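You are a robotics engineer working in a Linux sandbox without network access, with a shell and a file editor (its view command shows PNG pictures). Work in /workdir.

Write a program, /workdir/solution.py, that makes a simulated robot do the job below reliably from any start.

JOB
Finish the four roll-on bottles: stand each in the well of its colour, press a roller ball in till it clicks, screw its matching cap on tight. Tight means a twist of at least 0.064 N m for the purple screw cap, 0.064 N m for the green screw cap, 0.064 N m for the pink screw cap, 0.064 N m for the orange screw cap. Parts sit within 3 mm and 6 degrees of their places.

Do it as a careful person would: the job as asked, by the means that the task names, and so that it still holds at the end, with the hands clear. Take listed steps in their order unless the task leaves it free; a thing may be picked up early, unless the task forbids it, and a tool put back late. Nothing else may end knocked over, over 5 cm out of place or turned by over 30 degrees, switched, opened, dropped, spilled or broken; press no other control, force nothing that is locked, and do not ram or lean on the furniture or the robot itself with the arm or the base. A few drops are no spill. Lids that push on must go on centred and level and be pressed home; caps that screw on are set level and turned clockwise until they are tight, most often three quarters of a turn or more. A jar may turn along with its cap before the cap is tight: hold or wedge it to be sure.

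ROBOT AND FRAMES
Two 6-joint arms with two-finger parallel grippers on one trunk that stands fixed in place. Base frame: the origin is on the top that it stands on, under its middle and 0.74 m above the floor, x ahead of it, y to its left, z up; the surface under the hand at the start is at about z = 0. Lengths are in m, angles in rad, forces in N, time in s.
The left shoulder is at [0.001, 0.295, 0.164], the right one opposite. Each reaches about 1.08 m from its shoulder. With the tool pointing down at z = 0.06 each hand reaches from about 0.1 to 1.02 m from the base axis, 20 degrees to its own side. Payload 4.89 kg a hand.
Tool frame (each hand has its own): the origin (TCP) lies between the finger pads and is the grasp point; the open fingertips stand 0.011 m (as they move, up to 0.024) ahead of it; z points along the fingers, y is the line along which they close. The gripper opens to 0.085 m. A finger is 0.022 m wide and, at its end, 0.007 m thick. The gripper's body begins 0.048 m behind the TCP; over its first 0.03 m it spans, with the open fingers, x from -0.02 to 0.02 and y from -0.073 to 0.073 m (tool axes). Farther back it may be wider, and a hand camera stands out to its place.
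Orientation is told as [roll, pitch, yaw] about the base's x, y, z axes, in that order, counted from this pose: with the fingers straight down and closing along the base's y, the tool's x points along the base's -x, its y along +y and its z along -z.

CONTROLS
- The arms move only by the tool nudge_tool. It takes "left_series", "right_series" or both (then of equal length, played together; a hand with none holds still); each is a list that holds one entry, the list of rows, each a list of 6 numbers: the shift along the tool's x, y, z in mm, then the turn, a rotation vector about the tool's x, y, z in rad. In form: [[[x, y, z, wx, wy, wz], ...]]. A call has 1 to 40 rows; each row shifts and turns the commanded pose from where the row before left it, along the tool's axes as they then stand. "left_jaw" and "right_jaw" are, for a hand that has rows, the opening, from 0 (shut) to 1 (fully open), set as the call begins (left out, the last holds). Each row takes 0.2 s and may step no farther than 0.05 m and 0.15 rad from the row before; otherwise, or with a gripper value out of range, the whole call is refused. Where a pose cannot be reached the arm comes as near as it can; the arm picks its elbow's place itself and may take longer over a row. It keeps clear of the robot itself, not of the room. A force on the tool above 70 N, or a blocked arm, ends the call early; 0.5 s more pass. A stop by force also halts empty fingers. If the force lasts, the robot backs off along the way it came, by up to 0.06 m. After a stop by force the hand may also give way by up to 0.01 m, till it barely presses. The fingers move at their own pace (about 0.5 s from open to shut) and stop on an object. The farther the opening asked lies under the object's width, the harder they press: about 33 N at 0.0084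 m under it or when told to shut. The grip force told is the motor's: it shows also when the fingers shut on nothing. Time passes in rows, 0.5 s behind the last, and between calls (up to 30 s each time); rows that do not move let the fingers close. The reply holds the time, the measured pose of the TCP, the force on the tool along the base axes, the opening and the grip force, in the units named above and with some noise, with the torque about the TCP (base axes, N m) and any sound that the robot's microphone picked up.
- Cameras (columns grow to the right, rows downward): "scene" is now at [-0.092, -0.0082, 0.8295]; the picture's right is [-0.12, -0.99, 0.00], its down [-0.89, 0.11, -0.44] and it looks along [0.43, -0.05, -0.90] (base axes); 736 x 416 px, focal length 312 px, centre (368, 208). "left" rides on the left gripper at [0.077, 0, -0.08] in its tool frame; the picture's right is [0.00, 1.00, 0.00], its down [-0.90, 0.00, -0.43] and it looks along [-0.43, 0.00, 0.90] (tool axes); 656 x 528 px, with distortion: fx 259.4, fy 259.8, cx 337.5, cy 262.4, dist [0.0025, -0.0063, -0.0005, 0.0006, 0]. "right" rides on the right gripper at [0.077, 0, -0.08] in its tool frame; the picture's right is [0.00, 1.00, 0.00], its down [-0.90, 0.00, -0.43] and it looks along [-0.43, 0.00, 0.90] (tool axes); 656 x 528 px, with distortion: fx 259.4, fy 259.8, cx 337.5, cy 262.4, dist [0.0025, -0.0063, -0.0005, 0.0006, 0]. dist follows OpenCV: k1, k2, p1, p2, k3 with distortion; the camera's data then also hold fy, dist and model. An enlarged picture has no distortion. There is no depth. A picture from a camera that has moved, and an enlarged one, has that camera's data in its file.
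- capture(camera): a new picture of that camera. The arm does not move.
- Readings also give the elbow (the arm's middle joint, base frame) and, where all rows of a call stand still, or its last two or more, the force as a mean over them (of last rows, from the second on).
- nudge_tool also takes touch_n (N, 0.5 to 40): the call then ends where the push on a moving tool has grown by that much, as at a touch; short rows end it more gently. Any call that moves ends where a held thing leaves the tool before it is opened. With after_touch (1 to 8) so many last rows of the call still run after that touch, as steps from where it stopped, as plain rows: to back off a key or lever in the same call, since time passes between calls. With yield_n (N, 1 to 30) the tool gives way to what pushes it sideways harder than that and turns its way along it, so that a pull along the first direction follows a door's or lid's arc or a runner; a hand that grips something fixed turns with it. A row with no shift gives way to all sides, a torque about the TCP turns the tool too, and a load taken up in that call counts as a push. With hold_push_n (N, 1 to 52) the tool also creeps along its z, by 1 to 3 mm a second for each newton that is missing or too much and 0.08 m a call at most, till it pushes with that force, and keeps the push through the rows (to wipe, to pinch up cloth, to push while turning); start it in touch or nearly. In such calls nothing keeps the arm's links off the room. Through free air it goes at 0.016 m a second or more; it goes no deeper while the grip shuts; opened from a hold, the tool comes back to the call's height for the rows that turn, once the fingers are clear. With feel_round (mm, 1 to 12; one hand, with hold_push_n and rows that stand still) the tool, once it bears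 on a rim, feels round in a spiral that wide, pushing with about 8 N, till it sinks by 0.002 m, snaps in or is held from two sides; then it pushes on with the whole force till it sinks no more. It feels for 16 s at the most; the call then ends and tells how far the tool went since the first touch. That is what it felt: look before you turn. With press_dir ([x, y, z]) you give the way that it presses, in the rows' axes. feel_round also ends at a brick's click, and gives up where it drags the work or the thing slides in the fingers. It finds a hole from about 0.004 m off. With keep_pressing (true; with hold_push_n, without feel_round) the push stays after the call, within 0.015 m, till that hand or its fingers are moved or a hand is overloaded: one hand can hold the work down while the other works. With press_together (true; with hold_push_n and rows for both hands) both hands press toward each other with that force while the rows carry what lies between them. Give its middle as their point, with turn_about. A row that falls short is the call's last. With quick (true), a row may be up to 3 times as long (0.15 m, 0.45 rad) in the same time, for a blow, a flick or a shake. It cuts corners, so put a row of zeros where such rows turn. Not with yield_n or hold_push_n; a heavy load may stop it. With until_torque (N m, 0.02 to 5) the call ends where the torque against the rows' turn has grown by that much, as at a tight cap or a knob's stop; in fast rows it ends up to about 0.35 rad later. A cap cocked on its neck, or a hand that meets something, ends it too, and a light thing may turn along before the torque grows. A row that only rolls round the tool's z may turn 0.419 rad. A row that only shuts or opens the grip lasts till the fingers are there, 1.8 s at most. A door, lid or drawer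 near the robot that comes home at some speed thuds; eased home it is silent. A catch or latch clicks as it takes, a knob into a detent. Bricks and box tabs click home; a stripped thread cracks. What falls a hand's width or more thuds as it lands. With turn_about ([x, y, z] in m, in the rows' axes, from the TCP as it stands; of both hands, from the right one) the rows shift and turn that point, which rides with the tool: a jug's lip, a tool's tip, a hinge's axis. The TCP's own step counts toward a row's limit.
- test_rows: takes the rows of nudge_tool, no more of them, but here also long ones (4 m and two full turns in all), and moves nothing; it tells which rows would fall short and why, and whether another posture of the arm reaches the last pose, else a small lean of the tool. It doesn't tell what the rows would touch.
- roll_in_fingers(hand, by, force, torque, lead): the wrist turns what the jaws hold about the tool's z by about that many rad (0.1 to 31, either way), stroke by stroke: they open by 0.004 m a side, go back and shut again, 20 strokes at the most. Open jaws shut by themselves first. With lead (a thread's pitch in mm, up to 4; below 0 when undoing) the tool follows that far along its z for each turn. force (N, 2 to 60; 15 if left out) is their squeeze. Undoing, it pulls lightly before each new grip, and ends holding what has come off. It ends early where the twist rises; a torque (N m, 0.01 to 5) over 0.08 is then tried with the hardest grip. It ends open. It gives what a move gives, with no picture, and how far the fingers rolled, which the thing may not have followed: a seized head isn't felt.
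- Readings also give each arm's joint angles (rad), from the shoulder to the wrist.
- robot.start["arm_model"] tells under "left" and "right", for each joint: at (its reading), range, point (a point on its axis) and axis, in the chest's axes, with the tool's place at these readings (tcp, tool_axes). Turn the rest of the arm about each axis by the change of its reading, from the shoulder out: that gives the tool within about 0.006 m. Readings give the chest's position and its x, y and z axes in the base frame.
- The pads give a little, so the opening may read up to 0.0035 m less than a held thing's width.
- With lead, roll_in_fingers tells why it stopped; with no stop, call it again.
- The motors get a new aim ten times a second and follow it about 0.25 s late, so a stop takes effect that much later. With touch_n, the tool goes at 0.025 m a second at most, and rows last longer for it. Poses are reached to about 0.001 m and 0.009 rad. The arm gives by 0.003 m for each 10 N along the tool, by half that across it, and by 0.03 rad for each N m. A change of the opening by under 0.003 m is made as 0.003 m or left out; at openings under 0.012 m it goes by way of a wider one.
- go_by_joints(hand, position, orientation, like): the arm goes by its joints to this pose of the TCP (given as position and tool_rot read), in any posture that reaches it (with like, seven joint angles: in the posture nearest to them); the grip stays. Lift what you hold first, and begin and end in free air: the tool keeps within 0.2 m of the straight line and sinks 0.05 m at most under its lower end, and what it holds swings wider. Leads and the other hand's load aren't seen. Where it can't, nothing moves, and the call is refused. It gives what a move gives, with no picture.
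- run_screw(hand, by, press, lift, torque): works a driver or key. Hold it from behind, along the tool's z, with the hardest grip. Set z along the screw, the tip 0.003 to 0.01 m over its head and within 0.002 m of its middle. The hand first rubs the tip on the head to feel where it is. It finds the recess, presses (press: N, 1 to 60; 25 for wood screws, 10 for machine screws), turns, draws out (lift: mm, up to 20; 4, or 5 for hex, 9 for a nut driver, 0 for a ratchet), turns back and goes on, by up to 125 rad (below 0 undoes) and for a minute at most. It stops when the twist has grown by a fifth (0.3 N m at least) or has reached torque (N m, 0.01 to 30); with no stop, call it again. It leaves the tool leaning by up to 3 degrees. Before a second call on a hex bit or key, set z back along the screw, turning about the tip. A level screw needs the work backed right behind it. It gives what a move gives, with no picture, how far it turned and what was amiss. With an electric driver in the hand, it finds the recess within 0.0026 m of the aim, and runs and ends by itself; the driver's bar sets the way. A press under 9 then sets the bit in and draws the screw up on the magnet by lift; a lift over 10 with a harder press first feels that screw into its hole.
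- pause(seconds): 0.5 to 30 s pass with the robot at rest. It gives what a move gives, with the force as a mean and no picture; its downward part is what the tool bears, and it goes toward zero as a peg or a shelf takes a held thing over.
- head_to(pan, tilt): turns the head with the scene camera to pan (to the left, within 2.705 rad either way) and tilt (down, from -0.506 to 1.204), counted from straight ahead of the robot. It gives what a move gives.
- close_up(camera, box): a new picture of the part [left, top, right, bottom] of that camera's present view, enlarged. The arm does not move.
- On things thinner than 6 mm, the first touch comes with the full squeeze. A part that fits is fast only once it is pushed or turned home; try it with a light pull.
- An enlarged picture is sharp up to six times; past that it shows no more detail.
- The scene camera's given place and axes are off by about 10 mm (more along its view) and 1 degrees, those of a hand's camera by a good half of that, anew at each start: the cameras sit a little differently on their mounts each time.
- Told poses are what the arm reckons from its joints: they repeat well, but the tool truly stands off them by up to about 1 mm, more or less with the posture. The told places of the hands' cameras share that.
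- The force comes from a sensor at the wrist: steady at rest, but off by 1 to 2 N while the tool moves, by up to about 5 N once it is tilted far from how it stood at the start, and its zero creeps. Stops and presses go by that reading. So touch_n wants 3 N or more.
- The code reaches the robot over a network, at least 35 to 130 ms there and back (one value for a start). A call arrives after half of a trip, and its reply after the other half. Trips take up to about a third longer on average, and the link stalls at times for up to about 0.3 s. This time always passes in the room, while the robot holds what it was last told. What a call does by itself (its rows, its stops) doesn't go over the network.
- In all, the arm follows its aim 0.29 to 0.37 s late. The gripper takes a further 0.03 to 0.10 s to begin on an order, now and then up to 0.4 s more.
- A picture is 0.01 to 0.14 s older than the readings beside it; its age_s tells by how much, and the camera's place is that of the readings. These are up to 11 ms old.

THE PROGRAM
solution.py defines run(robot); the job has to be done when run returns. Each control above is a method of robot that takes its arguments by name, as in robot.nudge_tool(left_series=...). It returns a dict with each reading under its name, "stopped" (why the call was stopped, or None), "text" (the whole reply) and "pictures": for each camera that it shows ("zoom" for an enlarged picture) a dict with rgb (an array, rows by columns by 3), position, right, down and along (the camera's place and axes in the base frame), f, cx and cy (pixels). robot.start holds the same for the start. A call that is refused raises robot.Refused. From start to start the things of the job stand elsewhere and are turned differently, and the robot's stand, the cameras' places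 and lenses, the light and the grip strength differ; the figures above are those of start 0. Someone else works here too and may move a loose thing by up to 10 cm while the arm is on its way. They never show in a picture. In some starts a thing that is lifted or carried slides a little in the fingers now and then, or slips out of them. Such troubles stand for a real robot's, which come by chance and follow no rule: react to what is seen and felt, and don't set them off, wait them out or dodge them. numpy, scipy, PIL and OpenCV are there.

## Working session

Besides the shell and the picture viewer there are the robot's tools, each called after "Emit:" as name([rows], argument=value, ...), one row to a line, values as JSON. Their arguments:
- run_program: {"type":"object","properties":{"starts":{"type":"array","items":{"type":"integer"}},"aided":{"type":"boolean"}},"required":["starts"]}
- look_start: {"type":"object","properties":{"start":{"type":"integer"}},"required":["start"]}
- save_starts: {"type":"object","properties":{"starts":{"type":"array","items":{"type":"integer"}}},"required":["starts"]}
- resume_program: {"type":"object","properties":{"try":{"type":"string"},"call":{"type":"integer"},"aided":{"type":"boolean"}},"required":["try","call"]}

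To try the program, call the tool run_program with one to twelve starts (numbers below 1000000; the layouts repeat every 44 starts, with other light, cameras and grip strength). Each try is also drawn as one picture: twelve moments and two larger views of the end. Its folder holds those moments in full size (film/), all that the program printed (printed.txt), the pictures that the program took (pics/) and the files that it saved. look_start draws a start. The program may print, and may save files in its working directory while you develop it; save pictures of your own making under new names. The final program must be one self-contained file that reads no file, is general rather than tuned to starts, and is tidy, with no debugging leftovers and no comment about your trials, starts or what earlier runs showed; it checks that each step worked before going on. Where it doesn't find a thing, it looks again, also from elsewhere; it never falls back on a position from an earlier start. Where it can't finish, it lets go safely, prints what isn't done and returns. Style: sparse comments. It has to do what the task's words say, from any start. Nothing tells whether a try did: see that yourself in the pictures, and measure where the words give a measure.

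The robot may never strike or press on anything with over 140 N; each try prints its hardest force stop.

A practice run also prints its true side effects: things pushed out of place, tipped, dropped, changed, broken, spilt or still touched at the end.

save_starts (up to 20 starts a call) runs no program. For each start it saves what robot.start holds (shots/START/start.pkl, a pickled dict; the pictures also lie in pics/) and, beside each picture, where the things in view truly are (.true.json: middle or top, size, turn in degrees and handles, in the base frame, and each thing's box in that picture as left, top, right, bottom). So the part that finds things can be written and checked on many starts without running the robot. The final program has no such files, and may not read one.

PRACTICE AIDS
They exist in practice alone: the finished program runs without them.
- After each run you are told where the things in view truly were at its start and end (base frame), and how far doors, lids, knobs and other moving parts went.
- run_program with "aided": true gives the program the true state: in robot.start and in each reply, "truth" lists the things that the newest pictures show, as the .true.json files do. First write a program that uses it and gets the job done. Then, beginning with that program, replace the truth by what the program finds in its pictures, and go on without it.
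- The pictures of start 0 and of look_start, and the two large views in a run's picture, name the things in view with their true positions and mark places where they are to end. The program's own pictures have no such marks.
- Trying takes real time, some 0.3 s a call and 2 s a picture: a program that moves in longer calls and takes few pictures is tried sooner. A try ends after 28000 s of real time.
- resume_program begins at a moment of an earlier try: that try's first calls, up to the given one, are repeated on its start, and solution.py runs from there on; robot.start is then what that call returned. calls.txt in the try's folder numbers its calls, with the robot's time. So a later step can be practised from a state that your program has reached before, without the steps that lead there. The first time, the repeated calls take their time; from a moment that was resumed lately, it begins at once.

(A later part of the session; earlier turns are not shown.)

```bash
cd /workdir && cat src/a_head.py && cat src/b_plan.py
```

```text
"""Finish four roll-on bottles: stand each in its well, click a roller ball in, screw its cap on."""
from contextlib import contextmanager, suppress
from dataclasses import dataclass, replace
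from functools import cached_property
from itertools import product

import cv2
import numpy as np
from scipy.optimize import least_squares
from scipy.spatial.transform import Rotation

MM = 0.001
UP = np.array([0.0, 0.0, 1.0])
SIDE = {"left": 1, "right": -1}
OTHER = {"left": "right", "right": "left"}
COLOURS = ("purple", "green", "pink", "orange")

# The workplace in the block's frame: x along the wells, y toward the leaflet, z up from the table.
BOARD_TOP, RACK_TOP, BLOCK_TOP = 0.012, 0.028, 0.048
WELL_X = (np.arange(4) - 1.5) * 0.056
LABEL_Y = -0.028
LEAFLET_SLOPE = np.radians(63)
SOCKETS = np.array([[0.1675 + 0.045 * k, 0.09, 0.031] for k in range(4)])
HALF = {"bottle": np.array([12.5, 12.5, 35.5]) * MM, "cap": np.array([12, 12, 15.5]) * MM,
        "ball": np.array([8, 8, 12]) * MM}
GRIP_WIDTH = {"bottle": 0.025, "cap": 0.024, "ball": 0.014}


class Trouble(Exception):
    """A step did not work out; the caller may look again and retry."""


class NoWay(Trouble):
    """No clear path leads to a pose."""


class Misfit(Trouble):
    """A part did not go into its seat."""


class Missing(Trouble):
    """Trying again at once would not help."""


def unit(v):
    return v / np.linalg.norm(v, axis=-1, keepdims=True)


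def wrap(angle):
    return (angle + np.pi) % (2 * np.pi) - np.pi


def turn(axis, angle):
    return Rotation.from_rotvec(np.multiply.outer(angle, np.eye(3)["xyz".index(axis)])).as_matrix()


def tool_rotation(yaw, tilt=0.0):
    return turn("z", yaw) @ turn("y", tilt) @ np.diag([-1.0, 1.0, -1.0])


@dataclass
class Pose:
    p: np.ndarray
    R: np.ndarray

    def __matmul__(self, other):
        return Pose(self.p + self.R @ other.p, self.R @ other.R)

    def inverse(self):
        return Pose(-self.R.T @ self.p, self.R.T)

    def to_world(self, points):
        return np.asarray(points) @ self.R.T + self.p

    def to_local(self, points):
        return (np.asarray(points) - self.p) @ self.R

    def moved(self, shift):
        return Pose(self.p + shift, self.R)

    def backed(self, distance):
        return self.moved(-distance * self.R[:, 2])

    @property
    def yaw(self):
        return np.arctan2(self.R[1, 0], self.R[0, 0])


def flat_pose(x, y, z, yaw):
    return Pose(np.array([x, y, z], float), turn("z", yaw))


def apart(a, b):
    return np.linalg.norm(a.p - b.p), Rotation.from_matrix(a.R.T @ b.R).magnitude()


@dataclass
class Thing:
    """The pose is at its middle, with z toward the bottle's neck, the cap's top or the ball."""
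    kind: str
    index: int
    pose: Pose
    ends_known: bool = True
    askew: bool = False     # a ball that leans out of its socket, toward the pose's x

    @property
    def key(self):
        return self.kind, self.index

    @property
    def name(self):
        return "roller ball" if self.kind == "ball" else f"{COLOURS[self.index]} {self.kind}"

    @property
    def shade(self):
        return "white" if self.kind == "ball" else COLOURS[self.index]

    @property
    def tint(self):
        if self.kind == "ball" and not self.is_plumb:
            return "dull white"
        return self.name if self.kind == "cap" else self.shade

    @property
    def is_plumb(self):
        return abs(self.pose.R[2, 2]) > 0.95

    @property
    def attitude(self):
        up = self.pose.R[2, 2]
        return "upright" if up > 0.7 else "inverted" if up < -0.7 else "lying"


# ---------------------------------------------------------------- arms and obstacles

JOINT_LOW = np.array([-2.9, -1.6, 0.3, -1.1, 0.35, -2.98])
JOINT_HIGH = np.array([2.9, 1.9, 2.8, 4.7, 2.8, 2.98])
WRIST_TO_TCP = 0.242


def arm_base(hand):
    return np.array([0.06, 0.42 * SIDE[hand], 0.164])


def arm_plane(hand, heading):
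    c, s, zero = np.cos(heading), np.sin(heading), np.zeros_like(heading)
    return np.stack([c, s, zero], -1), SIDE[hand] * np.stack([s, -c, zero], -1)


def forward(hand, q):
    """Tool positions, tool rotations and link capsules (end, end, radius) for joint angles q."""
    ahead, across = arm_plane(hand, -SIDE[hand] * q[..., 0])
    lift, bend, flex, tilt, spin = (q[..., i, None] for i in range(1, 6))
    shoulder = arm_base(hand) + 0.138 * across
    elbow = shoulder + 0.425 * (np.sin(lift) * ahead + np.cos(lift) * UP)
    fore = elbow - 0.131 * across
    wrist1 = fore + 0.392 * (np.sin(lift + bend) * ahead + np.cos(lift + bend) * UP)
    dip = lift + bend - flex
    link = np.cos(dip) * ahead - np.sin(dip) * UP
    wrist2 = wrist1 + 0.127 * across
    wrist3 = wrist2 + 0.1 * link
    z = np.cos(tilt) * across - np.sin(tilt) * (np.sin(dip) * ahead + np.cos(dip) * UP)
    x = -np.cos(spin) * link + SIDE[hand] * np.sin(spin) * np.cross(z, link)
    links = [(shoulder + 0.02 * across, shoulder - 0.1 * across, 0.062), (shoulder, elbow, 0.054),
             (elbow + 0.02 * across, fore + 0.01 * across, 0.06), (fore, wrist1, 0.043),
             (wrist1 - 0.02 * across, wrist2, 0.044), (wrist2 - 0.025 * link, wrist3, 0.044),
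             (wrist3 - 0.025 * z, wrist3 + 0.1 * z, 0.044)]
    return wrist3 + WRIST_TO_TCP * z, np.stack([x, np.cross(z, x), z], -1), links


def inverse(hand, p, R):
    """Joint angles of the elbow-up posture; NaN where the pose is out of reach."""
    z = R[..., 2]
    w = p - WRIST_TO_TCP * z - arm_base(hand)
    with np.errstate(invalid="ignore"):
        reach = np.sqrt(w[..., 0] ** 2 + w[..., 1] ** 2 - 0.134 ** 2)
        heading = wrap(np.arctan2(w[..., 1], w[..., 0]) + SIDE[hand] * np.arctan2(0.134, reach))
        ahead, across = arm_plane(hand, heading)
        tilt = np.arccos((z * across).sum(-1))
        dip = np.arctan2(-(z * ahead).sum(-1), -z[..., 2])
        out, high = reach - 0.1 * np.cos(dip), w[..., 2] + 0.1 * np.sin(dip)
        bend = np.arccos((out ** 2 + high ** 2 - 0.425 ** 2 - 0.392 ** 2) / (2 * 0.425 * 0.392))
        lift = np.arctan2(out, high) - np.arctan2(0.392 * np.sin(bend), 0.425 + 0.392 * np.cos(bend))
        link = np.cos(dip)[..., None] * ahead - np.sin(dip)[..., None] * UP
        spin = np.arctan2(SIDE[hand] * (R[..., 0] * np.cross(z, link)).sum(-1), -(R[..., 0] * link).sum(-1))
    return np.stack([-SIDE[hand] * heading, lift, bend, lift + bend - dip, tilt, spin], -1)


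def joints_at(hand, poses):
    return inverse(hand, np.array([pose.p for pose in poses]), np.array([pose.R for pose in poses]))


def fingertip(opening):
    return np.interp(opening, [0.02, 0.035, 0.05, 0.085], [0.0244, 0.0232, 0.0212, 0.011])


def hand_spheres(opening):
    """Rows of x, y, z, radius in the tool frame."""
    gap, tip = opening / 2 / MM, fingertip(opening) / MM
    half = [(x, gap + 3.3, tip - back, 3.5) for x in (-7.5, 0, 7.5) for back in (3.5, 12, 23)]
    half += [(0, gap + 7, tip - back, 7.5) for back in (14, 26, 38)]
    half += [(0, gap + 14, -36, 18), (0, 45, -62, 22), (0, 42, -85, 23), (80, 9, -101, 20)]
    middle = [(0, 0, -70, 24), (0, 0, -112, 42), (-38, 0, -103, 25), (52, 0, -115, 20)]
    return np.array(half + [(x, -y, z, r) for x, y, z, r in half] + middle) * MM


def thing_spheres(kind, pose):
    radius = HALF[kind][0] * (1.3 if kind == "bottle" else 1.1)
    along = np.linspace(-1, 1, 5) * (HALF[kind][2] - 0.6 * radius)
    return np.c_[pose.p + np.outer(along, pose.R[:, 2]), np.full(5, radius)]


def box(frame, x, y, z, margin=0.0):
    """A rounded box is (pose, half sizes, radius)."""
    span = np.array([x, y, z], float)
    return Pose(frame.to_world(span.mean(1)), frame.R), np.diff(span)[:, 0] / 2, margin


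def capsule(a, b, radius):
    a, b = np.array(a, float), np.array(b, float)
    z = unit(b - a)
    x = unit(np.cross(z, [0.31, 0.57, 0.76]))
    return Pose((a + b) / 2, np.c_[x, np.cross(z, x), z]), np.array([0, 0, np.linalg.norm(b - a) / 2]), radius


def thing_box(thing):
    rounding = 0.002 if thing.kind == "bottle" else 0.5 * HALF[thing.kind][0]
    return thing.pose, HALF[thing.kind] - rounding, rounding


def leaflet_box(site, leaflet):
    """leaflet is the middle of the sheet's lower edge; until it is measured, all its usual places count."""
    foot, half = (leaflet, 0.21) if leaflet else (site @ flat_pose(-0.012, 0.162, 0, 0), 0.325)
    return box(foot @ Pose(np.zeros(3), turn("x", LEAFLET_SLOPE)), (-half, half), (0, 0.297), (-0.05, 0), 0.005)


def fixed_obstacles(site, leaflet):
    base = flat_pose(0, 0, 0, 0)
    return [box(site, (-2, 2), (-2, 2), (-1, 0)),
            box(site, (-0.35, 0.35), (-0.115, 0.155), (-1, BOARD_TOP)),
            box(site, (-0.122, 0.122), (-0.042, 0.042), (-1, BLOCK_TOP)),
            box(site, (0.145, 0.325), (0.0775, 0.1025), (-1, RACK_TOP)),
            box(site, (-2, 2), (0.42, 2), (-1, 2), 0.02),                # back wall
            box(site, (0.655, 2), (-2, 2), (-1, 2), 0.02),               # side wall
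            box(site, (0.575, 1), (-1, -0.21), (0.32, 0.36), 0.02),      # towel bar
            box(site, (0.55, 1), (-1, -0.38), (-1, 0.36), 0.02),         # towel
            leaflet_box(site, leaflet),
            capsule([0, 0, -0.05], [0, 0, 0.06], 0.06),                  # the head's pole
            box(base, (-0.09, 0.075), (-0.03, 0.03), (0.085, 0.115), 0.01),
            capsule([0.005, 0, 0.1], [-0.09, 0, 0.8], 0.035),
            capsule([-0.09, -0.04, 0.84], [-0.09, 0.04, 0.84], 0.07)]


def column(hand):
    return capsule(arm_base(hand) - 0.164 * UP, arm_base(hand) + 0.01 * UP, 0.078)


def arm_obstacles(hand, q):
    p, R, links = forward(hand, q)
    return [capsule(a, b, radius + 0.012) for a, b, radius in links] + [
        box(Pose(p, R), (-0.02, 0.02), (-0.07, 0.07), (-0.1, 0.025), 0.015),
        box(Pose(p, R), (-0.055, 0.1), (-0.04, 0.04), (-0.14, -0.08), 0.015)]


def distances(points, boxes):
    """Signed distance from each point to each rounded box."""
    axes = np.stack([pose.R for pose, _, _ in boxes], -1).astype(np.float32)
    origins = np.stack([pose.p @ pose.R for pose, _, _ in boxes], -1).astype(np.float32)
    halves = np.stack([half for _, half, _ in boxes], -1).astype(np.float32)
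    flat = points.reshape(-1, 3).astype(np.float32)
    over = [np.abs(flat @ axes[:, i] - origins[i]) - halves[i] for i in range(3)]
    outside = np.sqrt(sum(np.maximum(o, 0) ** 2 for o in over))
    inside = np.minimum(np.maximum(np.maximum(over[0], over[1]), over[2]), 0)
    radii = np.array([radius for _, _, radius in boxes], np.float32)
    return (outside + inside - radii).reshape(points.shape[:-1] + (len(boxes),))


def segment_distance(points, a, b):
    span = (b - a)[:, None]
    offset = points - a[:, None]
    share = np.clip((offset * span).sum(-1) / (span * span).sum(-1), 0, 1)
    return np.linalg.norm(offset - share[..., None] * span, axis=-1)


def clearance(hand, q, spheres, obstacles):
    """The least gap that the arm and its hand keep at each posture; -1 outside the joints' range."""
    gaps = np.full(len(q), -1.0)
    valid = np.flatnonzero(((q > JOINT_LOW) & (q < JOINT_HIGH)).all(-1))
    for start in range(0, len(valid), 100):
        part = valid[start:start + 100]
        p, R, links = forward(hand, q[part])
        points, radii = [p[:, None] + spheres[:, :3] @ R.transpose(0, 2, 1)], [spheres[:, 3]]
        for (a, b, radius), count in zip(links[::-1], (4, 3, 4, 9, 4, 8, 1)):
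            points.append(a[:, None] + np.linspace(0, 1, count)[:, None] * (b - a)[:, None])
            radii.append(np.full(count, radius))
        points, radii = np.concatenate(points, 1), np.concatenate(radii)
        gap = distances(points, obstacles).min(-1) - radii
        tool, wrist = len(spheres), len(spheres) + 11
        post = np.broadcast_to(arm_base(hand), p.shape)
        own_parts = [(post - 0.164 * UP, post + 0.01 * UP, 0.078)] + links
        for (a, b, radius), count, spare in zip(own_parts, [wrist] * 3 + [tool] * 3, (0.012, 0.02, 0.016, 0.008, 0.008, 0.008)):
            own = segment_distance(points[:, :count], a, b) - radii[:count] - radius - spare
            gap[:, :count] = np.minimum(gap[:, :count], own)
        gaps[part] = gap.min(-1)
    return gaps


def room_for(hand, q, obstacles):
    """A rough least gap between the arm and the obstacles at each posture."""
    p, _, links = forward(hand, q)
    share = np.linspace(0, 1, 7)[:, None, None]
    return np.min([distances(a + share * (b - a), obstacles).min((0, 2)) - radius
                   for a, b, radius in links + [(links[-1][1], p, 0.08)]], 0)


def awkwardness(hand, q):
    """A cost for postures near the joints' ends or near the other arm's shoulder."""
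    resting = arm_obstacles(OTHER[hand], np.array([0, -0.45, 1.8, 1.35, np.pi / 2, 0]))[:2]
    crowding = 40 * np.clip(0.04 - room_for(hand, q, resting), 0, 0.12)
    return crowding + 0.15 * np.abs(q[:, 5]) + 4 * np.maximum(np.abs(q[:, [2, 5]]) - 2.6, 0).sum(-1)


def straight(a, b, step=0.045, swing=0.14):
    """Poses from a (left out) to b."""
    vector = Rotation.from_matrix(a.R.T @ b.R).as_rotvec()
    count = max(1, int(np.ceil(max(np.linalg.norm(b.p - a.p) / step, np.linalg.norm(vector) / swing))))
    return [Pose(a.p + share * (b.p - a.p), a.R @ Rotation.from_rotvec(share * vector).as_matrix())
            for share in np.arange(1, count + 1) / count]


def by_joints(hand, a, b, step=0.045, swing=0.14):
    """Poses along the straight line in joint space from a (left out) to b."""
    share = np.linspace(0, 1, 41)
    p, R, _ = forward(hand, a + share[:, None] * (b - a))
    turns = Rotation.from_matrix(R[:-1].transpose(0, 2, 1) @ R[1:]).magnitude()
    effort = np.r_[0, np.cumsum(np.maximum(np.linalg.norm(np.diff(p, axis=0), axis=1) / step, turns / swing) + 1e-9)]
    share = np.interp(np.linspace(0, effort[-1], int(np.ceil(effort[-1])) + 1)[1:], effort, share)
    p, R, _ = forward(hand, a + share[:, None] * (b - a))
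    return [Pose(*pair) for pair in zip(p, R)]


def lowest_point(p, R, spheres):
    return p[..., 2] + (R[..., 2, :] @ spheres[:, :3].T - spheres[:, 3]).min(-1)


def connect(first, last, is_free, rng):
    """Grows a random tree from each of two postures till they meet; the postures along that way, or None."""
    leverage = np.array([0.7, 0.7, 0.5, 0.3, 0.3, 0.1])

    def line(a, b):
        return np.linspace(a, b, int(np.abs(b - a) @ leverage / 0.02) + 2)[1:]

    def extend(tree, aim):
        branch = min(tree, key=lambda branch: np.abs(branch[-1] - aim) @ leverage)
        steps = line(branch[-1], aim)
        count = np.cumprod(is_free(steps)).sum()
        if count:
            tree.append(branch + [aim if count == len(steps) else steps[count * 2 // 3]])
        return count == len(steps)

    trees = [[first]], [[last]]
    for attempt in range(400):
        one, other = trees[attempt % 2], trees[1 - attempt % 2]
        extend(one, rng.normal(one[rng.integers(len(one))][-1], 0.1 / leverage))
        if extend(other, one[-1][-1]):
            way, rest = [first], trees[0][-1] + trees[1][-1][::-1]
            while len(rest) > 1:
                rest = rest[next((k for k in range(len(rest) - 1, 1, -1) if is_free(line(rest[0], rest[k])).all()), 1):]
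                way.append(rest[0])
            return way
    return None


def plan_route(hand, start, goal, spheres, obstacles, rng, direct=True):
    """Poses that lead from start to goal clear of everything, or None."""
    ends = clearance(hand, joints_at(hand, [start, goal]), spheres, obstacles)

    def is_free(q, margin, floor=-1.0):
        p, R, _ = forward(hand, q)
        for end, gap in zip((start, goal), ends):
            away = np.linalg.norm(p - end.p, axis=1) + 0.1 * np.abs(R - end.R).max((1, 2))
            margin = np.minimum(margin, gap - 0.002 + 0.1 * away)
        return (clearance(hand, q, spheres, obstacles) >= margin) & (lowest_point(p, R, spheres) > floor) & (R[:, 2, 2] < -0.3)

    def is_clear(route, margin):
        q = joints_at(hand, [start] + [pose for a, b in zip([start] + route, route) for pose in straight(a, b, 0.016, 0.075)])
        return np.abs(np.diff(q, axis=0)).max() < 0.25 and is_free(q[1:], margin).all()

    def across(height, margin, roundabout):
        """Up to that height, over, and down again."""
        first, last = (end.moved(max(0.0, height - lowest_point(end.p, end.R, spheres)) * UP) for end in (start, goal))
        up = straight(start, first) if first.p[2] > start.p[2] else []
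        down = straight(last, goal) if last.p[2] > goal.p[2] else []
        way, floor = joints_at(hand, [first, last]), min(height, 0.1) - 0.007
        if not is_free(joints_at(hand, up + [first, last] + down), margin).all():
            return None
        if roundabout:
            way = connect(*way, lambda q: is_free(q, margin, floor), rng) or []
        pace = (0.02, 0.08) if roundabout else ()
        middle = [pose for a, b in zip(way, way[1:]) for pose in by_joints(hand, a, b, *pace)]
        if middle and (roundabout or is_free(joints_at(hand, middle), margin, floor).all() and is_clear(up + middle + down, margin)):
            return up + middle + down
        return None

    distance, angle = apart(start, goal)
    if direct and distance < 0.08 and angle < 0.5 and is_clear(straight(start, goal), 0.008):
        return straight(start, goal)
    trials = [(height, 0.012, False) for height in (0.1, 0.115, 0.135, 0.17, 0.22, 0.3) if direct]
    trials += [(0.11, 0.012, True), (0.06, 0.01, True), (0.0, 0.005, True)] if ends[1] > -0.003 else []
    return next(filter(None, (across(*trial) for trial in trials)), None)


# ---------------------------------------------------------------- grasps and places

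APPROACH, LIFT = 0.055, 0.06


@dataclass
class Grasp:
    hand: str
    tool: Pose
    width: float
    opening: float
    cost: float


def grasp_shapes(thing, leans, spins):
    """Tool poses round a thing, with width and cost. The lean is the hand's angle from the thing's z."""
    along = {"bottle": 4, "cap": 1, "ball": 4.5 if thing.attitude == "lying" else 2.6}[thing.kind] * MM
    for lean, spin in product(leans, spins):
        R = thing.pose.R @ tool_rotation(spin, lean)
        if R[2, 2] > -0.45 or abs(R[2, 1]) > 0.55:
            continue
        pinch = thing.pose.p + along * thing.pose.R[:, 2]
        if thing.kind == "ball":                # so small that only the low corner of a tilted finger gets at it
            pinch = pinch + 7 * MM * R[2, 0] * R[:, 0]
        for depth in (3,) if thing.kind == "ball" else (6, 3.5, 1):
            if thing.kind == "cap" and depth < 3 and abs(np.sin(2 * lean)) < 0.8:
                continue
            tool = Pose(pinch + (depth * MM - fingertip(GRIP_WIDTH[thing.kind])) * R[:, 2], R)
            yield tool, GRIP_WIDTH[thing.kind], 0.1 * (6 - depth) + 4 * abs(R[2, 1])


def makeshift_shapes(thing):
    """A lying thing taken by its ends or at a slant, for when its sides cannot be reached squarely."""
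    axis, (radius, _, half) = thing.pose.R[:, 2], HALF[thing.kind]
    for skew, tilt in product(np.arange(16) * np.pi / 8, np.radians([0, 25, -25])):
        R = tool_rotation(np.arctan2(axis[1], axis[0]) + skew, tilt)
        width = 2 * (half * abs(np.sin(skew)) + radius * abs(np.cos(skew)))
        cost = 1 + 4 * abs(np.sin(2 * skew)) + (0.3 if thing.kind == "cap" else 2) * abs(np.sin(skew))
        for shift, depth in product((0, 5, -5), (5, 2, -1) if thing.kind == "cap" else (5, 2)):
            p = thing.pose.p + shift * MM * R[:, 0] + (depth * MM - fingertip(min(width, 0.05))) * R[:, 2]
            yield Pose(p, R), round(width, 3), cost + 0.15 * (6 - depth) + 0.1 * abs(shift)


def candidate_shapes(thing, purpose):
    """purpose: "seat" (along the axis, for fitting), "tip" (for a quarter turn) or "shift"."""
    count = 4 if thing.kind == "bottle" else 24
    spins = np.arange(count) * 2 * np.pi / count
    if thing.askew:
        return [(tool, width + 0.01, abs(tool.R[:, 0] @ thing.pose.R[:, 0]))
                for tool, width, _ in grasp_shapes(thing, [0.0], spins)]
    if purpose == "seat":
        return list(grasp_shapes(thing, [0.0], spins))
    if purpose == "tip":
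        leans = np.radians([45, -45, 38, -38, 52, -52, 60, -60] if thing.kind != "ball" else [30, -30, 36, -36])
        leans = np.pi - leans if thing.attitude == "inverted" else leans
        return [(tool, width, cost + 2 * abs(-tool.R[2, 2] - 0.707))
                for tool, width, cost in grasp_shapes(thing, leans, spins) if abs(tool.R[2, 1]) < 0.1]
    shapes = list(grasp_shapes(thing, np.radians(np.arange(-180, 180, 15)), spins[::2] if count == 24 else spins))
    if thing.attitude == "lying":
        shapes += makeshift_shapes(thing)
    else:
        shapes = [(tool.moved(shift * MM * tool.R[:, 0]), width, cost + 0.1 * abs(shift)) for tool, width, cost in shapes
                  for shift in ((0, 5, -5) if tool.R[2, 2] < -0.99 else (0,)) if abs(tool.R[2, 1]) < 0.1]
    return [(tool, width, cost + 4 * (1 + tool.R[2, 2])) for tool, width, cost in shapes]


def stroke_clearance(hand, tools, opening, obstacles):
    """For each tool pose, the least gap on the way in along z and on the way up."""
    spheres = hand_spheres(opening)
    p, R = np.array([tool.p for tool in tools]), np.array([tool.R for tool in tools])
    q = inverse(hand, p, R)
    gap = clearance(hand, q, spheres, obstacles)
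    for back, rise, spare in ((APPROACH, 0, 0.004), (0, LIFT, 0.004), (0.02, 0, 0), (0, 0.02, 0)):
        ok = np.flatnonzero(gap > 0)
        other = inverse(hand, p[ok] - back * R[ok, :, 2] + rise * UP, R[ok])
        gap[ok] = np.where(np.abs(other - q[ok]).max(-1) < 1, np.minimum(
            gap[ok], clearance(hand, other, spheres, obstacles) - spare), -1)
    return gap, q


def find_grasps(hand, thing, purpose, obstacles):
    shapes = candidate_shapes(thing, purpose)
    found = []
    for spare, penalty in ((0.016, 0), (0.007, 1.0)):
        for width in {width for _, width, _ in shapes}:
            group = [shape for shape in shapes if shape[1] == width]
            opening = min(width + spare, 0.085)
            gaps, q = stroke_clearance(hand, [tool for tool, _, _ in group], opening, obstacles)
            found += [Grasp(hand, tool, width, opening, cost + penalty + 250 * max(0, 0.006 - gap) + strain)
                      for (tool, _, cost), gap, strain in zip(group, gaps, awkwardness(hand, q)) if gap > 0.0015]
        if len(found) > 3:
            break
    return sorted(found, key=lambda grasp: grasp.cost)


def free_spots(site, obstacles, near):
    """Roomy places on the board with their costs, the best first."""
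    grid = np.array(list(product(np.arange(-0.3, 0.301, 0.03), np.arange(-0.075, 0.11, 0.03), [0.03])))
    points = site.to_world(grid)
    room = distances(points, obstacles[2:]).min(-1)
    cost = 2 * np.linalg.norm(points - near, axis=1) + 40 * np.maximum(0.075 - room, 0)
    cost += 8 * np.maximum(0.24 - points[:, 0], 0)
    chosen = []
    for k in np.argsort(cost):
        if room[k] > 0.035 and all(np.linalg.norm(points[k] - points[j]) > 0.05 for j in chosen):
            chosen.append(k)
    return [(points[k] * [1, 1, 0], cost[k]) for k in chosen[:14]]


def find_rests(grasp, thing, purpose, site, obstacles):
    """Where and how to set a grasped thing down on the board: (cost, tool pose, thing) triples."""
    held = grasp.tool.inverse() @ thing.pose
    axis = held.R[:, 2]
    tilts = [0.0] if abs(axis[1]) > 0.7 else wrap(np.arange(4) * np.pi / 2 - np.arctan2(-axis[0], -axis[2]))
    ups = {tilt: round((tool_rotation(0, tilt) @ axis)[2]) for tilt in tilts if abs(tilt) < 1.15}
    if purpose == "tip":
        wanted = round(thing.pose.R[2, 2]) + 1
    else:
        wanted = min(ups.values(), key=lambda up: abs(up - thing.pose.R[2, 2]))
    tilts = [tilt for tilt, up in ups.items() if up == wanted]
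    height = BOARD_TOP + HALF[thing.kind][2 if wanted else 0]
    options = []
    for (spot, cost), yaw, tilt in product(free_spots(site, obstacles, thing.pose.p), np.arange(-6, 6) * np.pi / 6, tilts):
        R = tool_rotation(yaw, tilt)
        options.append((cost, Pose(spot + height * UP - R @ held.p, R)))
    if not options:
        return []
    gaps, q = stroke_clearance(grasp.hand, [tool for _, tool in options], grasp.width + 0.014, obstacles)
    travel = np.abs(q - joints_at(grasp.hand, [grasp.tool])).max(-1)
    rests = [(cost + strain + 0.3 * way + 250 * max(0, 0.005 - gap), tool, replace(thing, pose=tool @ held))
             for (cost, tool), gap, way, strain in zip(options, gaps, travel, awkwardness(grasp.hand, q)) if gap > 0.0015]
    return sorted(rests, key=lambda rest: rest[0])
```

```bash
cd /workdir && cat src/d_move.py src/e_look.py
```

```text
# ---------------------------------------------------------------- moving the arms

SLIDE = 0.012       # room that is left for a load to slide in the fingers


class Arms:
    """Keeps the commanded poses and what is known of the workplace, and moves without collisions."""

    def __init__(self, robot):
        self.robot = robot
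        self.reading = robot.start
        self.commanded = {hand: self.measured(hand) for hand in SIDE}
        self.opening = {hand: self.width(hand) for hand in SIDE}
        self.load = {hand: None for hand in SIDE}
        self.site = self.leaflet = None
        self.things = {}
        self.heard = ""
        self.rng = np.random.default_rng(0)

    def measured(self, hand):
        R = Rotation.from_euler("xyz", self.reading[hand + "_tool_rot"]).as_matrix() @ tool_rotation(0.0)
        return Pose(np.array(self.reading[hand + "_position"], float), R)

    def width(self, hand):
        return self.reading[hand + "_width"]

    def joints(self, hand):
        return joints_at(hand, [self.measured(hand)])[0]

    def obstacles(self, hand, skip=(), other_arm=False):
        boxes = fixed_obstacles(self.site, self.leaflet) + [column(OTHER[hand])]
        boxes += [thing_box(thing) for key, thing in self.things.items() if key not in skip]
        return boxes + (arm_obstacles(OTHER[hand], self.joints(OTHER[hand])) if other_arm else [])

    def spheres(self, hand, opening=None):
        spheres = hand_spheres(self.opening[hand])
        if opening is not None:
            spheres = np.r_[spheres, hand_spheres(opening)]
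        load = self.load[hand]
        if load is None:
            return spheres
        return np.r_[spheres, thing_spheres(load.kind, load.pose), thing_spheres(load.kind, load.pose.moved(SLIDE * UP))]

    def rows(self, hand, poses):
        steps = [a.inverse() @ b for a, b in zip([self.commanded[hand]] + poses, poses)]
        return [[*map(float, step.p / MM), *map(float, Rotation.from_matrix(step.R).as_rotvec())] for step in steps]

    def follow(self, hand, poses, opening=None, **options):
        """Plays the poses as rows; returns why the move stopped, or None."""
        if opening is not None:
            self.opening[hand] = opening
            options[hand + "_jaw"] = float(np.clip(opening / 0.085, 0, 1))
        for start in range(0, len(poses), 40):
            part = poses[start:start + 40]
            try:
                self.reading = self.robot.nudge_tool(**{hand + "_series": [self.rows(hand, part)]}, **options)
            except self.robot.Refused as refusal:
                raise Trouble(f"a move was refused: {refusal}") from refusal
            self.heard += "".join(line for line in self.reading["text"].splitlines() if line.startswith("heard"))
            if self.reading["stopped"]:
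                self.commanded[hand] = self.measured(hand)
                return self.reading["stopped"]
            self.commanded[hand] = part[-1]
        return None

    def resync(self, hand):
        """In free air the measured pose scatters round the commanded one, so it corrects its drift."""
        told, reckoned = self.measured(hand), self.commanded[hand]
        distance, angle = apart(told, reckoned)
        if distance > 0.01 or angle > 0.04:
            self.commanded[hand] = told
            raise Trouble(f"the {hand} arm fell short of its goal")
        error = Rotation.from_matrix(reckoned.R.T @ told.R).as_rotvec()
        self.commanded[hand] = Pose(reckoned.p + 0.7 * (told.p - reckoned.p),
                                    reckoned.R @ Rotation.from_rotvec(0.4 * error).as_matrix())

    def glide(self, hand, goal, opening=None, step=0.045):
        self.travel(hand, straight(self.commanded[hand], goal, step), opening)

    def set_jaws(self, hand, opening, rows=1):
        self.follow(hand, [self.commanded[hand]] * rows, opening)

    def route(self, hand, goal, opening=None, skip=()):
        obstacles = self.obstacles(hand, skip, other_arm=True)
        for direct in (True, False, False):
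            route = plan_route(hand, self.commanded[hand], goal, self.spheres(hand, opening), obstacles, self.rng, direct)
            if route is None or self.is_in_reach(hand, route):
                return route
        return None

    def is_in_reach(self, hand, route):
        sketch = route[::-int(np.ceil(len(route) / 40))][::-1]
        try:
            return "fall short" not in self.robot.test_rows(**{hand + "_series": [self.rows(hand, sketch)]})["text"]
        except self.robot.Refused:
            return False

    def travel(self, hand, route, opening=None):
        stopped = self.follow(hand, route, opening)
        if stopped:
            raise Trouble(stopped)
        self.resync(hand)

    def go(self, hand, goal, opening=None, then=(), skip=()):
        """Takes a hand to the goal, first parking the other arm clear of it and of the poses that follow."""
        self.park(OTHER[hand], [goal, *then])
        route = self.route(hand, goal, opening, skip)
        if route is None:
            self.park(OTHER[hand], [goal, *then, self.commanded[hand]], wanted=0.2)
            route = self.route(hand, goal, opening, skip)
        if route is None:
            raise NoWay(f"no clear way for the {hand} hand")
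        self.travel(hand, route, opening)

    def park(self, hand, poses, wanted=0.04):
        """Unless it already is, moves an arm well clear of the other hand's way between the block and these poses."""
        other = OTHER[hand]
        home, *postures = joints_at(other, [Pose(self.site.p + 0.2 * UP, tool_rotation(0.0)), *poses])
        busy = [shape for q, share in product(postures, np.linspace(0, 1, 5)) if not np.isnan(q + home).any()
                for shape in arm_obstacles(other, q + share * (home - q))]
        now = self.joints(hand)
        stands = np.array([now] + [[swing, lift, reach - lift, reach, np.pi / 2, 0] for swing, lift, reach in
                                   product(np.arange(-1.8, 1.6, 0.3), (-0.75, -0.45, -0.25, -0.05), (0.3, 0.6, 1.05, 1.35, 1.65))])
        spheres = hand_spheres(0.085)
        room = room_for(hand, stands, busy)
        if room[0] > wanted:
            return
        safe = clearance(hand, stands, spheres, self.obstacles(hand, other_arm=True)) > 0.02
        cost = 0.02 * np.abs(stands - now)[:, :3].max(-1) - np.minimum(room, max(wanted, 0.12))
        for k in [k for k in np.argsort(cost) if safe[k] and room[k] > room[0] + 0.005][:4]:
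            route = self.route(hand, Pose(*forward(hand, stands[k])[:2]))
            if route:
                return self.travel(hand, route)


# ---------------------------------------------------------------- looking

LOOKALIKES = [COLOURS.index("purple"), COLOURS.index("pink")]


def corners(thing):
    return thing.pose.to_world(cuboid(*np.outer(HALF[thing.kind] / MM + 2, [-1, 1])))


def around(point, radius):
    return point + cuboid((-1, 1), (-1, 1), (-1, 1)) / MM * radius


def as_picture(shot):
    R = Rotation.from_matrix(np.c_[shot["right"], shot["down"], shot["along"]]).as_matrix()
    return Picture(shot["rgb"], Pose(np.array(shot["position"], float), R), shot["f"], np.array([shot["cx"], shot["cy"]]) - 0.5)


class Eyes(Arms):
    """Finds the block, the leaflet and the loose things, and keeps their places up to date."""

    def __init__(self, robot):
        super().__init__(robot)
        self.lens = {camera: as_picture(shot) for camera, shot in robot.start["pictures"].items()}
        self.mount = {hand: self.measured(hand).inverse() @ self.lens[hand].pose for hand in SIDE}
        self.offset = {camera: small_motion(np.zeros(6)) for camera in self.lens}
        self.block = {}
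        self.fitted = set()
        self.last_place = {}

    def look(self, camera, points=None):
        """An undistorted picture that just holds the points, or the camera's whole view."""
        view = self.lens[camera]
        if camera in SIDE:
            view = replace(view, pose=self.measured(camera) @ self.mount[camera] @ self.offset[camera])
        size = np.array(view.rgb.shape[1::-1])
        low, high = (0 * size, size) if points is None else np.clip(np.percentile(view.project(points), [0, 100], 0), 0, size)
        half = size / 2 * max(((high - low) / size).max(), 1 / 6)
        middle = np.clip((low + high) / 2, half, size - half)
        reply = self.robot.close_up(camera=camera, box=[int(round(v)) for v in (*(middle - half), *(middle + half))])
        picture = as_picture(reply["pictures"]["zoom"])
        return replace(picture, pose=picture.pose @ self.offset[camera])

    def take_view(self, hand, target, yaws, distances, aheads=(0.2,), aside=0.0, margin=0.015):
        """Brings a hand's camera to where it sees the target clear of the fingers; False if there is no such place."""
        views = []
        for distance, tilt, yaw, ahead in product(distances, (0, 0.3, -0.3, 0.6), yaws, aheads):
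            R = tool_rotation(yaw, tilt)
            ray = unit(np.array([-np.tan(ahead), np.tan(aside), 1]))
            views.append(Pose(target - R @ (distance * ray + self.mount[hand].p), R))
        spheres = self.spheres(hand)
        gaps = clearance(hand, joints_at(hand, views), spheres, self.obstacles(hand))
        for view in [view for view, gap in zip(views, gaps) if gap > margin and lowest_point(view.p, view.R, spheres) > 0.095][:3]:
            try:
                self.go(hand, view)
                return True
            except NoWay:
                continue
        return False

    def find_block(self):
        region = cuboid((100, 450), (-270, 290), [48])
        for _ in range(4):
            for camera, points in (("scene", region), ("scene", None), ("left", None), ("right", None)):
                picture = self.look(camera, points)
                labels = find_labels(picture)
                if labels:
                    self.site = block_from_labels(picture, labels)
                    return
            for hand in SIDE:
                self.glide(hand, self.commanded[hand].moved([-0.02, 0.03 * SIDE[hand], 0.05]))
        raise Trouble("the block with the wells was not found")

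    def measure_block(self, hand):
        """Views of the block from four sides give its place for this arm and the true seat of its camera."""
        facing, side = self.site.yaw + np.pi / 2, SIDE[hand]
        middle = self.site.to_world([0, LABEL_Y, BLOCK_TOP])
        for distance in (0.25, 0.29, 0.33):
            pictures = []
            for yaw, aside in ((0, 0.45), (-1.1, 0.3), (0, -0.4), (1.0, -0.3)):
                yaws = facing + side * yaw * np.array([1, 0.7, 0.4])
                if self.take_view(hand, middle, yaws, (distance, distance + 0.05), (0.15, 0.0), -side * aside, 0.035):
                    pictures.append(self.look(hand, self.site.to_world(cuboid((-140, 140), (-65, 10), [48]))))
            pictures = [picture for picture in pictures if find_labels(picture)]
            if len(pictures) >= 3:
                block, offset, share = calibrate(pictures, self.site)
                if share > 0.7:
                    self.block[hand] = self.site = block
                    self.offset[hand] = self.offset[hand] @ offset
                    return
        raise Trouble(f"the {hand} camera could not measure the block")

    def measure_leaflet(self):
        facing = self.site.yaw + np.pi / 2
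        for hand, distance in product(SIDE, (0.33, 0.4)):
            if self.take_view(hand, self.site.to_world([0, 0.19, 0]), [facing], [distance], (0.42, 0.52)):
                leaflet, contrast = find_leaflet(self.look(hand), self.block[hand])
                if contrast > 0.3:
                    self.leaflet = leaflet
                    return

    def known_bodies(self, shade):
        """The corners of all that is already known to have that shade."""
        hulls = [corners(thing) for thing in self.things.values() if shade in (thing.shade, "white")]
        hulls += [self.site.to_world(label) for label, colour in zip(BLOCK_LABELS, COLOURS) if shade in (colour, "white")]
        if self.leaflet:
            sheet = self.leaflet @ Pose(np.zeros(3), turn("x", LEAFLET_SLOPE))
            hulls.append(sheet.to_world(cuboid((-213, 213), (-3, 300), [0])))
        return hulls

    def note(self, picture, thing):
        """Records a thing. Which end of a cap is open has to be seen, now or in an earlier picture."""
        known = self.things.get(thing.key)
        if thing.kind == "cap":
            oriented = orient_cap(picture, thing)
            same = known and known.ends_known and np.linalg.norm(known.pose.p - thing.pose.p) < 0.02
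            agreement = known.pose.R[:, 2] @ thing.pose.R[:, 2] if same else 0
            if oriented is None and abs(agreement) > 0.85:
                oriented = thing if agreement > 0 else reversed_thing(thing)
            thing = oriented or replace(thing, ends_known=False)
        self.things = {key: other for key, other in self.things.items() if apart(other.pose, thing.pose)[0] > 0.012}
        self.things[thing.key] = thing
        self.last_place[thing.key] = thing.pose.p

    def identify(self, hand, place, index, kinds):
        """Takes a close look at a place; returns the thing that is recognised there, or None."""
        indices = LOOKALIKES if index in LOOKALIKES and kinds != ["ball"] else [index]
        taken = [other.pose.p for other in self.things.values() if [other.kind] == kinds and other.index != index]
        for _ in range(2):
            picture = self.look(hand, around(place, 0.022 if kinds == ["ball"] else 0.04))
            thing, score = max((recognise(picture, self.block[hand], k, picture.project(place), kinds, taken) for k in indices),
                               key=lambda result: result[1])
            if not 0.5 < score < 0.8 or np.linalg.norm(thing.pose.p - place) < 0.012:
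                break
            place = thing.pose.p
        if thing is None or thing.key in self.fitted or not picture.shows(picture.project(corners(thing))).all():
            return None
        known = self.things.get(thing.key)
        is_expected = known and np.linalg.norm(known.pose.p - thing.pose.p) < 0.005 and (
            abs(known.pose.R[2, 2]) > 0.7) == (abs(thing.pose.R[2, 2]) > 0.7)
        if score < (0.62 if is_expected else 0.76 if known else 0.7):
            return None
        if any(np.linalg.norm(self.things[key].pose.p - thing.pose.p) < 0.02 for key in self.fitted):
            return None
        self.note(picture, thing)
        return self.things[thing.key]

    def scan(self, hand, spot, radius, ball=None):
        """Notes the bottles and caps round a spot that are new or have moved, and a lost ball."""
        def is_in_range(place):
            x, y, _ = self.site.to_local(place)
            return abs(x) < 0.64 and -0.38 < y < 0.42 and np.linalg.norm(place - spot) < radius

        overview = self.look(hand)
        wanted = [(colour, index, ["bottle", "cap"]) for index, colour in enumerate(COLOURS) if ("cap", index) not in self.fitted]
        for shade, index, kinds in wanted + ([] if ball is None else [("white", ball, ["ball"])]):
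            tried = []
            while len(tried) < 4 and not (shade == "white" and ("ball", ball) in self.things):
                blobs = [(abs(np.log(area / (2e-4 if shade == "white" else 5e-4))) + 2 * np.linalg.norm(place - spot), place)
                         for _, place, area in overview.blobs(shade, 0.03, self.known_bodies(shade))
                         if 5e-5 < area < 4e-3 and is_in_range(place) and all((place != other).any() for other in tried)]
                if not blobs:
                    break
                tried.append(min(blobs, key=lambda blob: blob[0])[1])
                self.identify(hand, tried[-1], index, kinds)

    def search(self, keys):
        """Looks over the table, place by place, till these things are found."""
        spots = [(-0.25, 0), (0.22, 0), (0, -0.15), (0, 0.1)] + list(product((-0.45, -0.2, 0.2, 0.45), (-0.2, 0.2)))
        spots = [self.site.to_world([x, y, 0]) for x, y in spots]
        if keys[0] in self.last_place:
            last = self.last_place[keys[0]] * [1, 1, 0]
            spots = [last, last] + sorted(spots, key=lambda spot: np.linalg.norm(spot - last))
        facing = self.site.yaw + np.pi / 2
        for count, spot in enumerate(spots * 2):
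            missing = [key for key in keys if key not in self.things]
            if not missing:
                return
            yaws = facing + np.roll([0, 1.0, -1.0, 2.0, -2.0], 0 if keys[1:] and count < 4 else -count)
            for hand in sorted(SIDE, key=lambda hand: -SIDE[hand] * spot[1]):
                if self.take_view(hand, spot, yaws, (0.38, 0.32, 0.26)):
                    self.scan(hand, spot, 0.4, next((index for kind, index in missing if kind == "ball"), None))
                    break

    def locate(self, key):
        """The thing with that key, after looking for it and for its open end if need be."""
        self.search([key])
        thing = self.things.get(key)
        if thing is None:
            raise Missing("it was not found")
        heading = np.arctan2(thing.pose.R[1, 2], thing.pose.R[0, 2])
        for hand, swerve in product(sorted(SIDE, key=lambda hand: -SIDE[hand] * thing.pose.p[1]), (0, 0.6, -0.6)):
            if thing.ends_known:
                break
            yaws = sorted(heading + swerve + np.array([0, np.pi]), key=lambda yaw: -np.cos(yaw))
            if self.take_view(hand, thing.pose.p, yaws, (0.24, 0.3), (0.55,)):
                thing = self.check(hand, thing)
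        return thing

    def check(self, hand, thing):
        """The thing as the hand's camera sees it now; it is forgotten if it has left its place."""
        kinds = ["ball"] if thing.kind == "ball" else ["bottle", "cap"]
        seen = self.identify(hand, thing.pose.p, thing.index, kinds)
        if seen is None or seen.key != thing.key:
            del self.things[thing.key]
            self.scan(hand, thing.pose.p, 0.15, thing.index if thing.kind == "ball" else None)
            raise Trouble("it is no longer where it was")
        return seen
```

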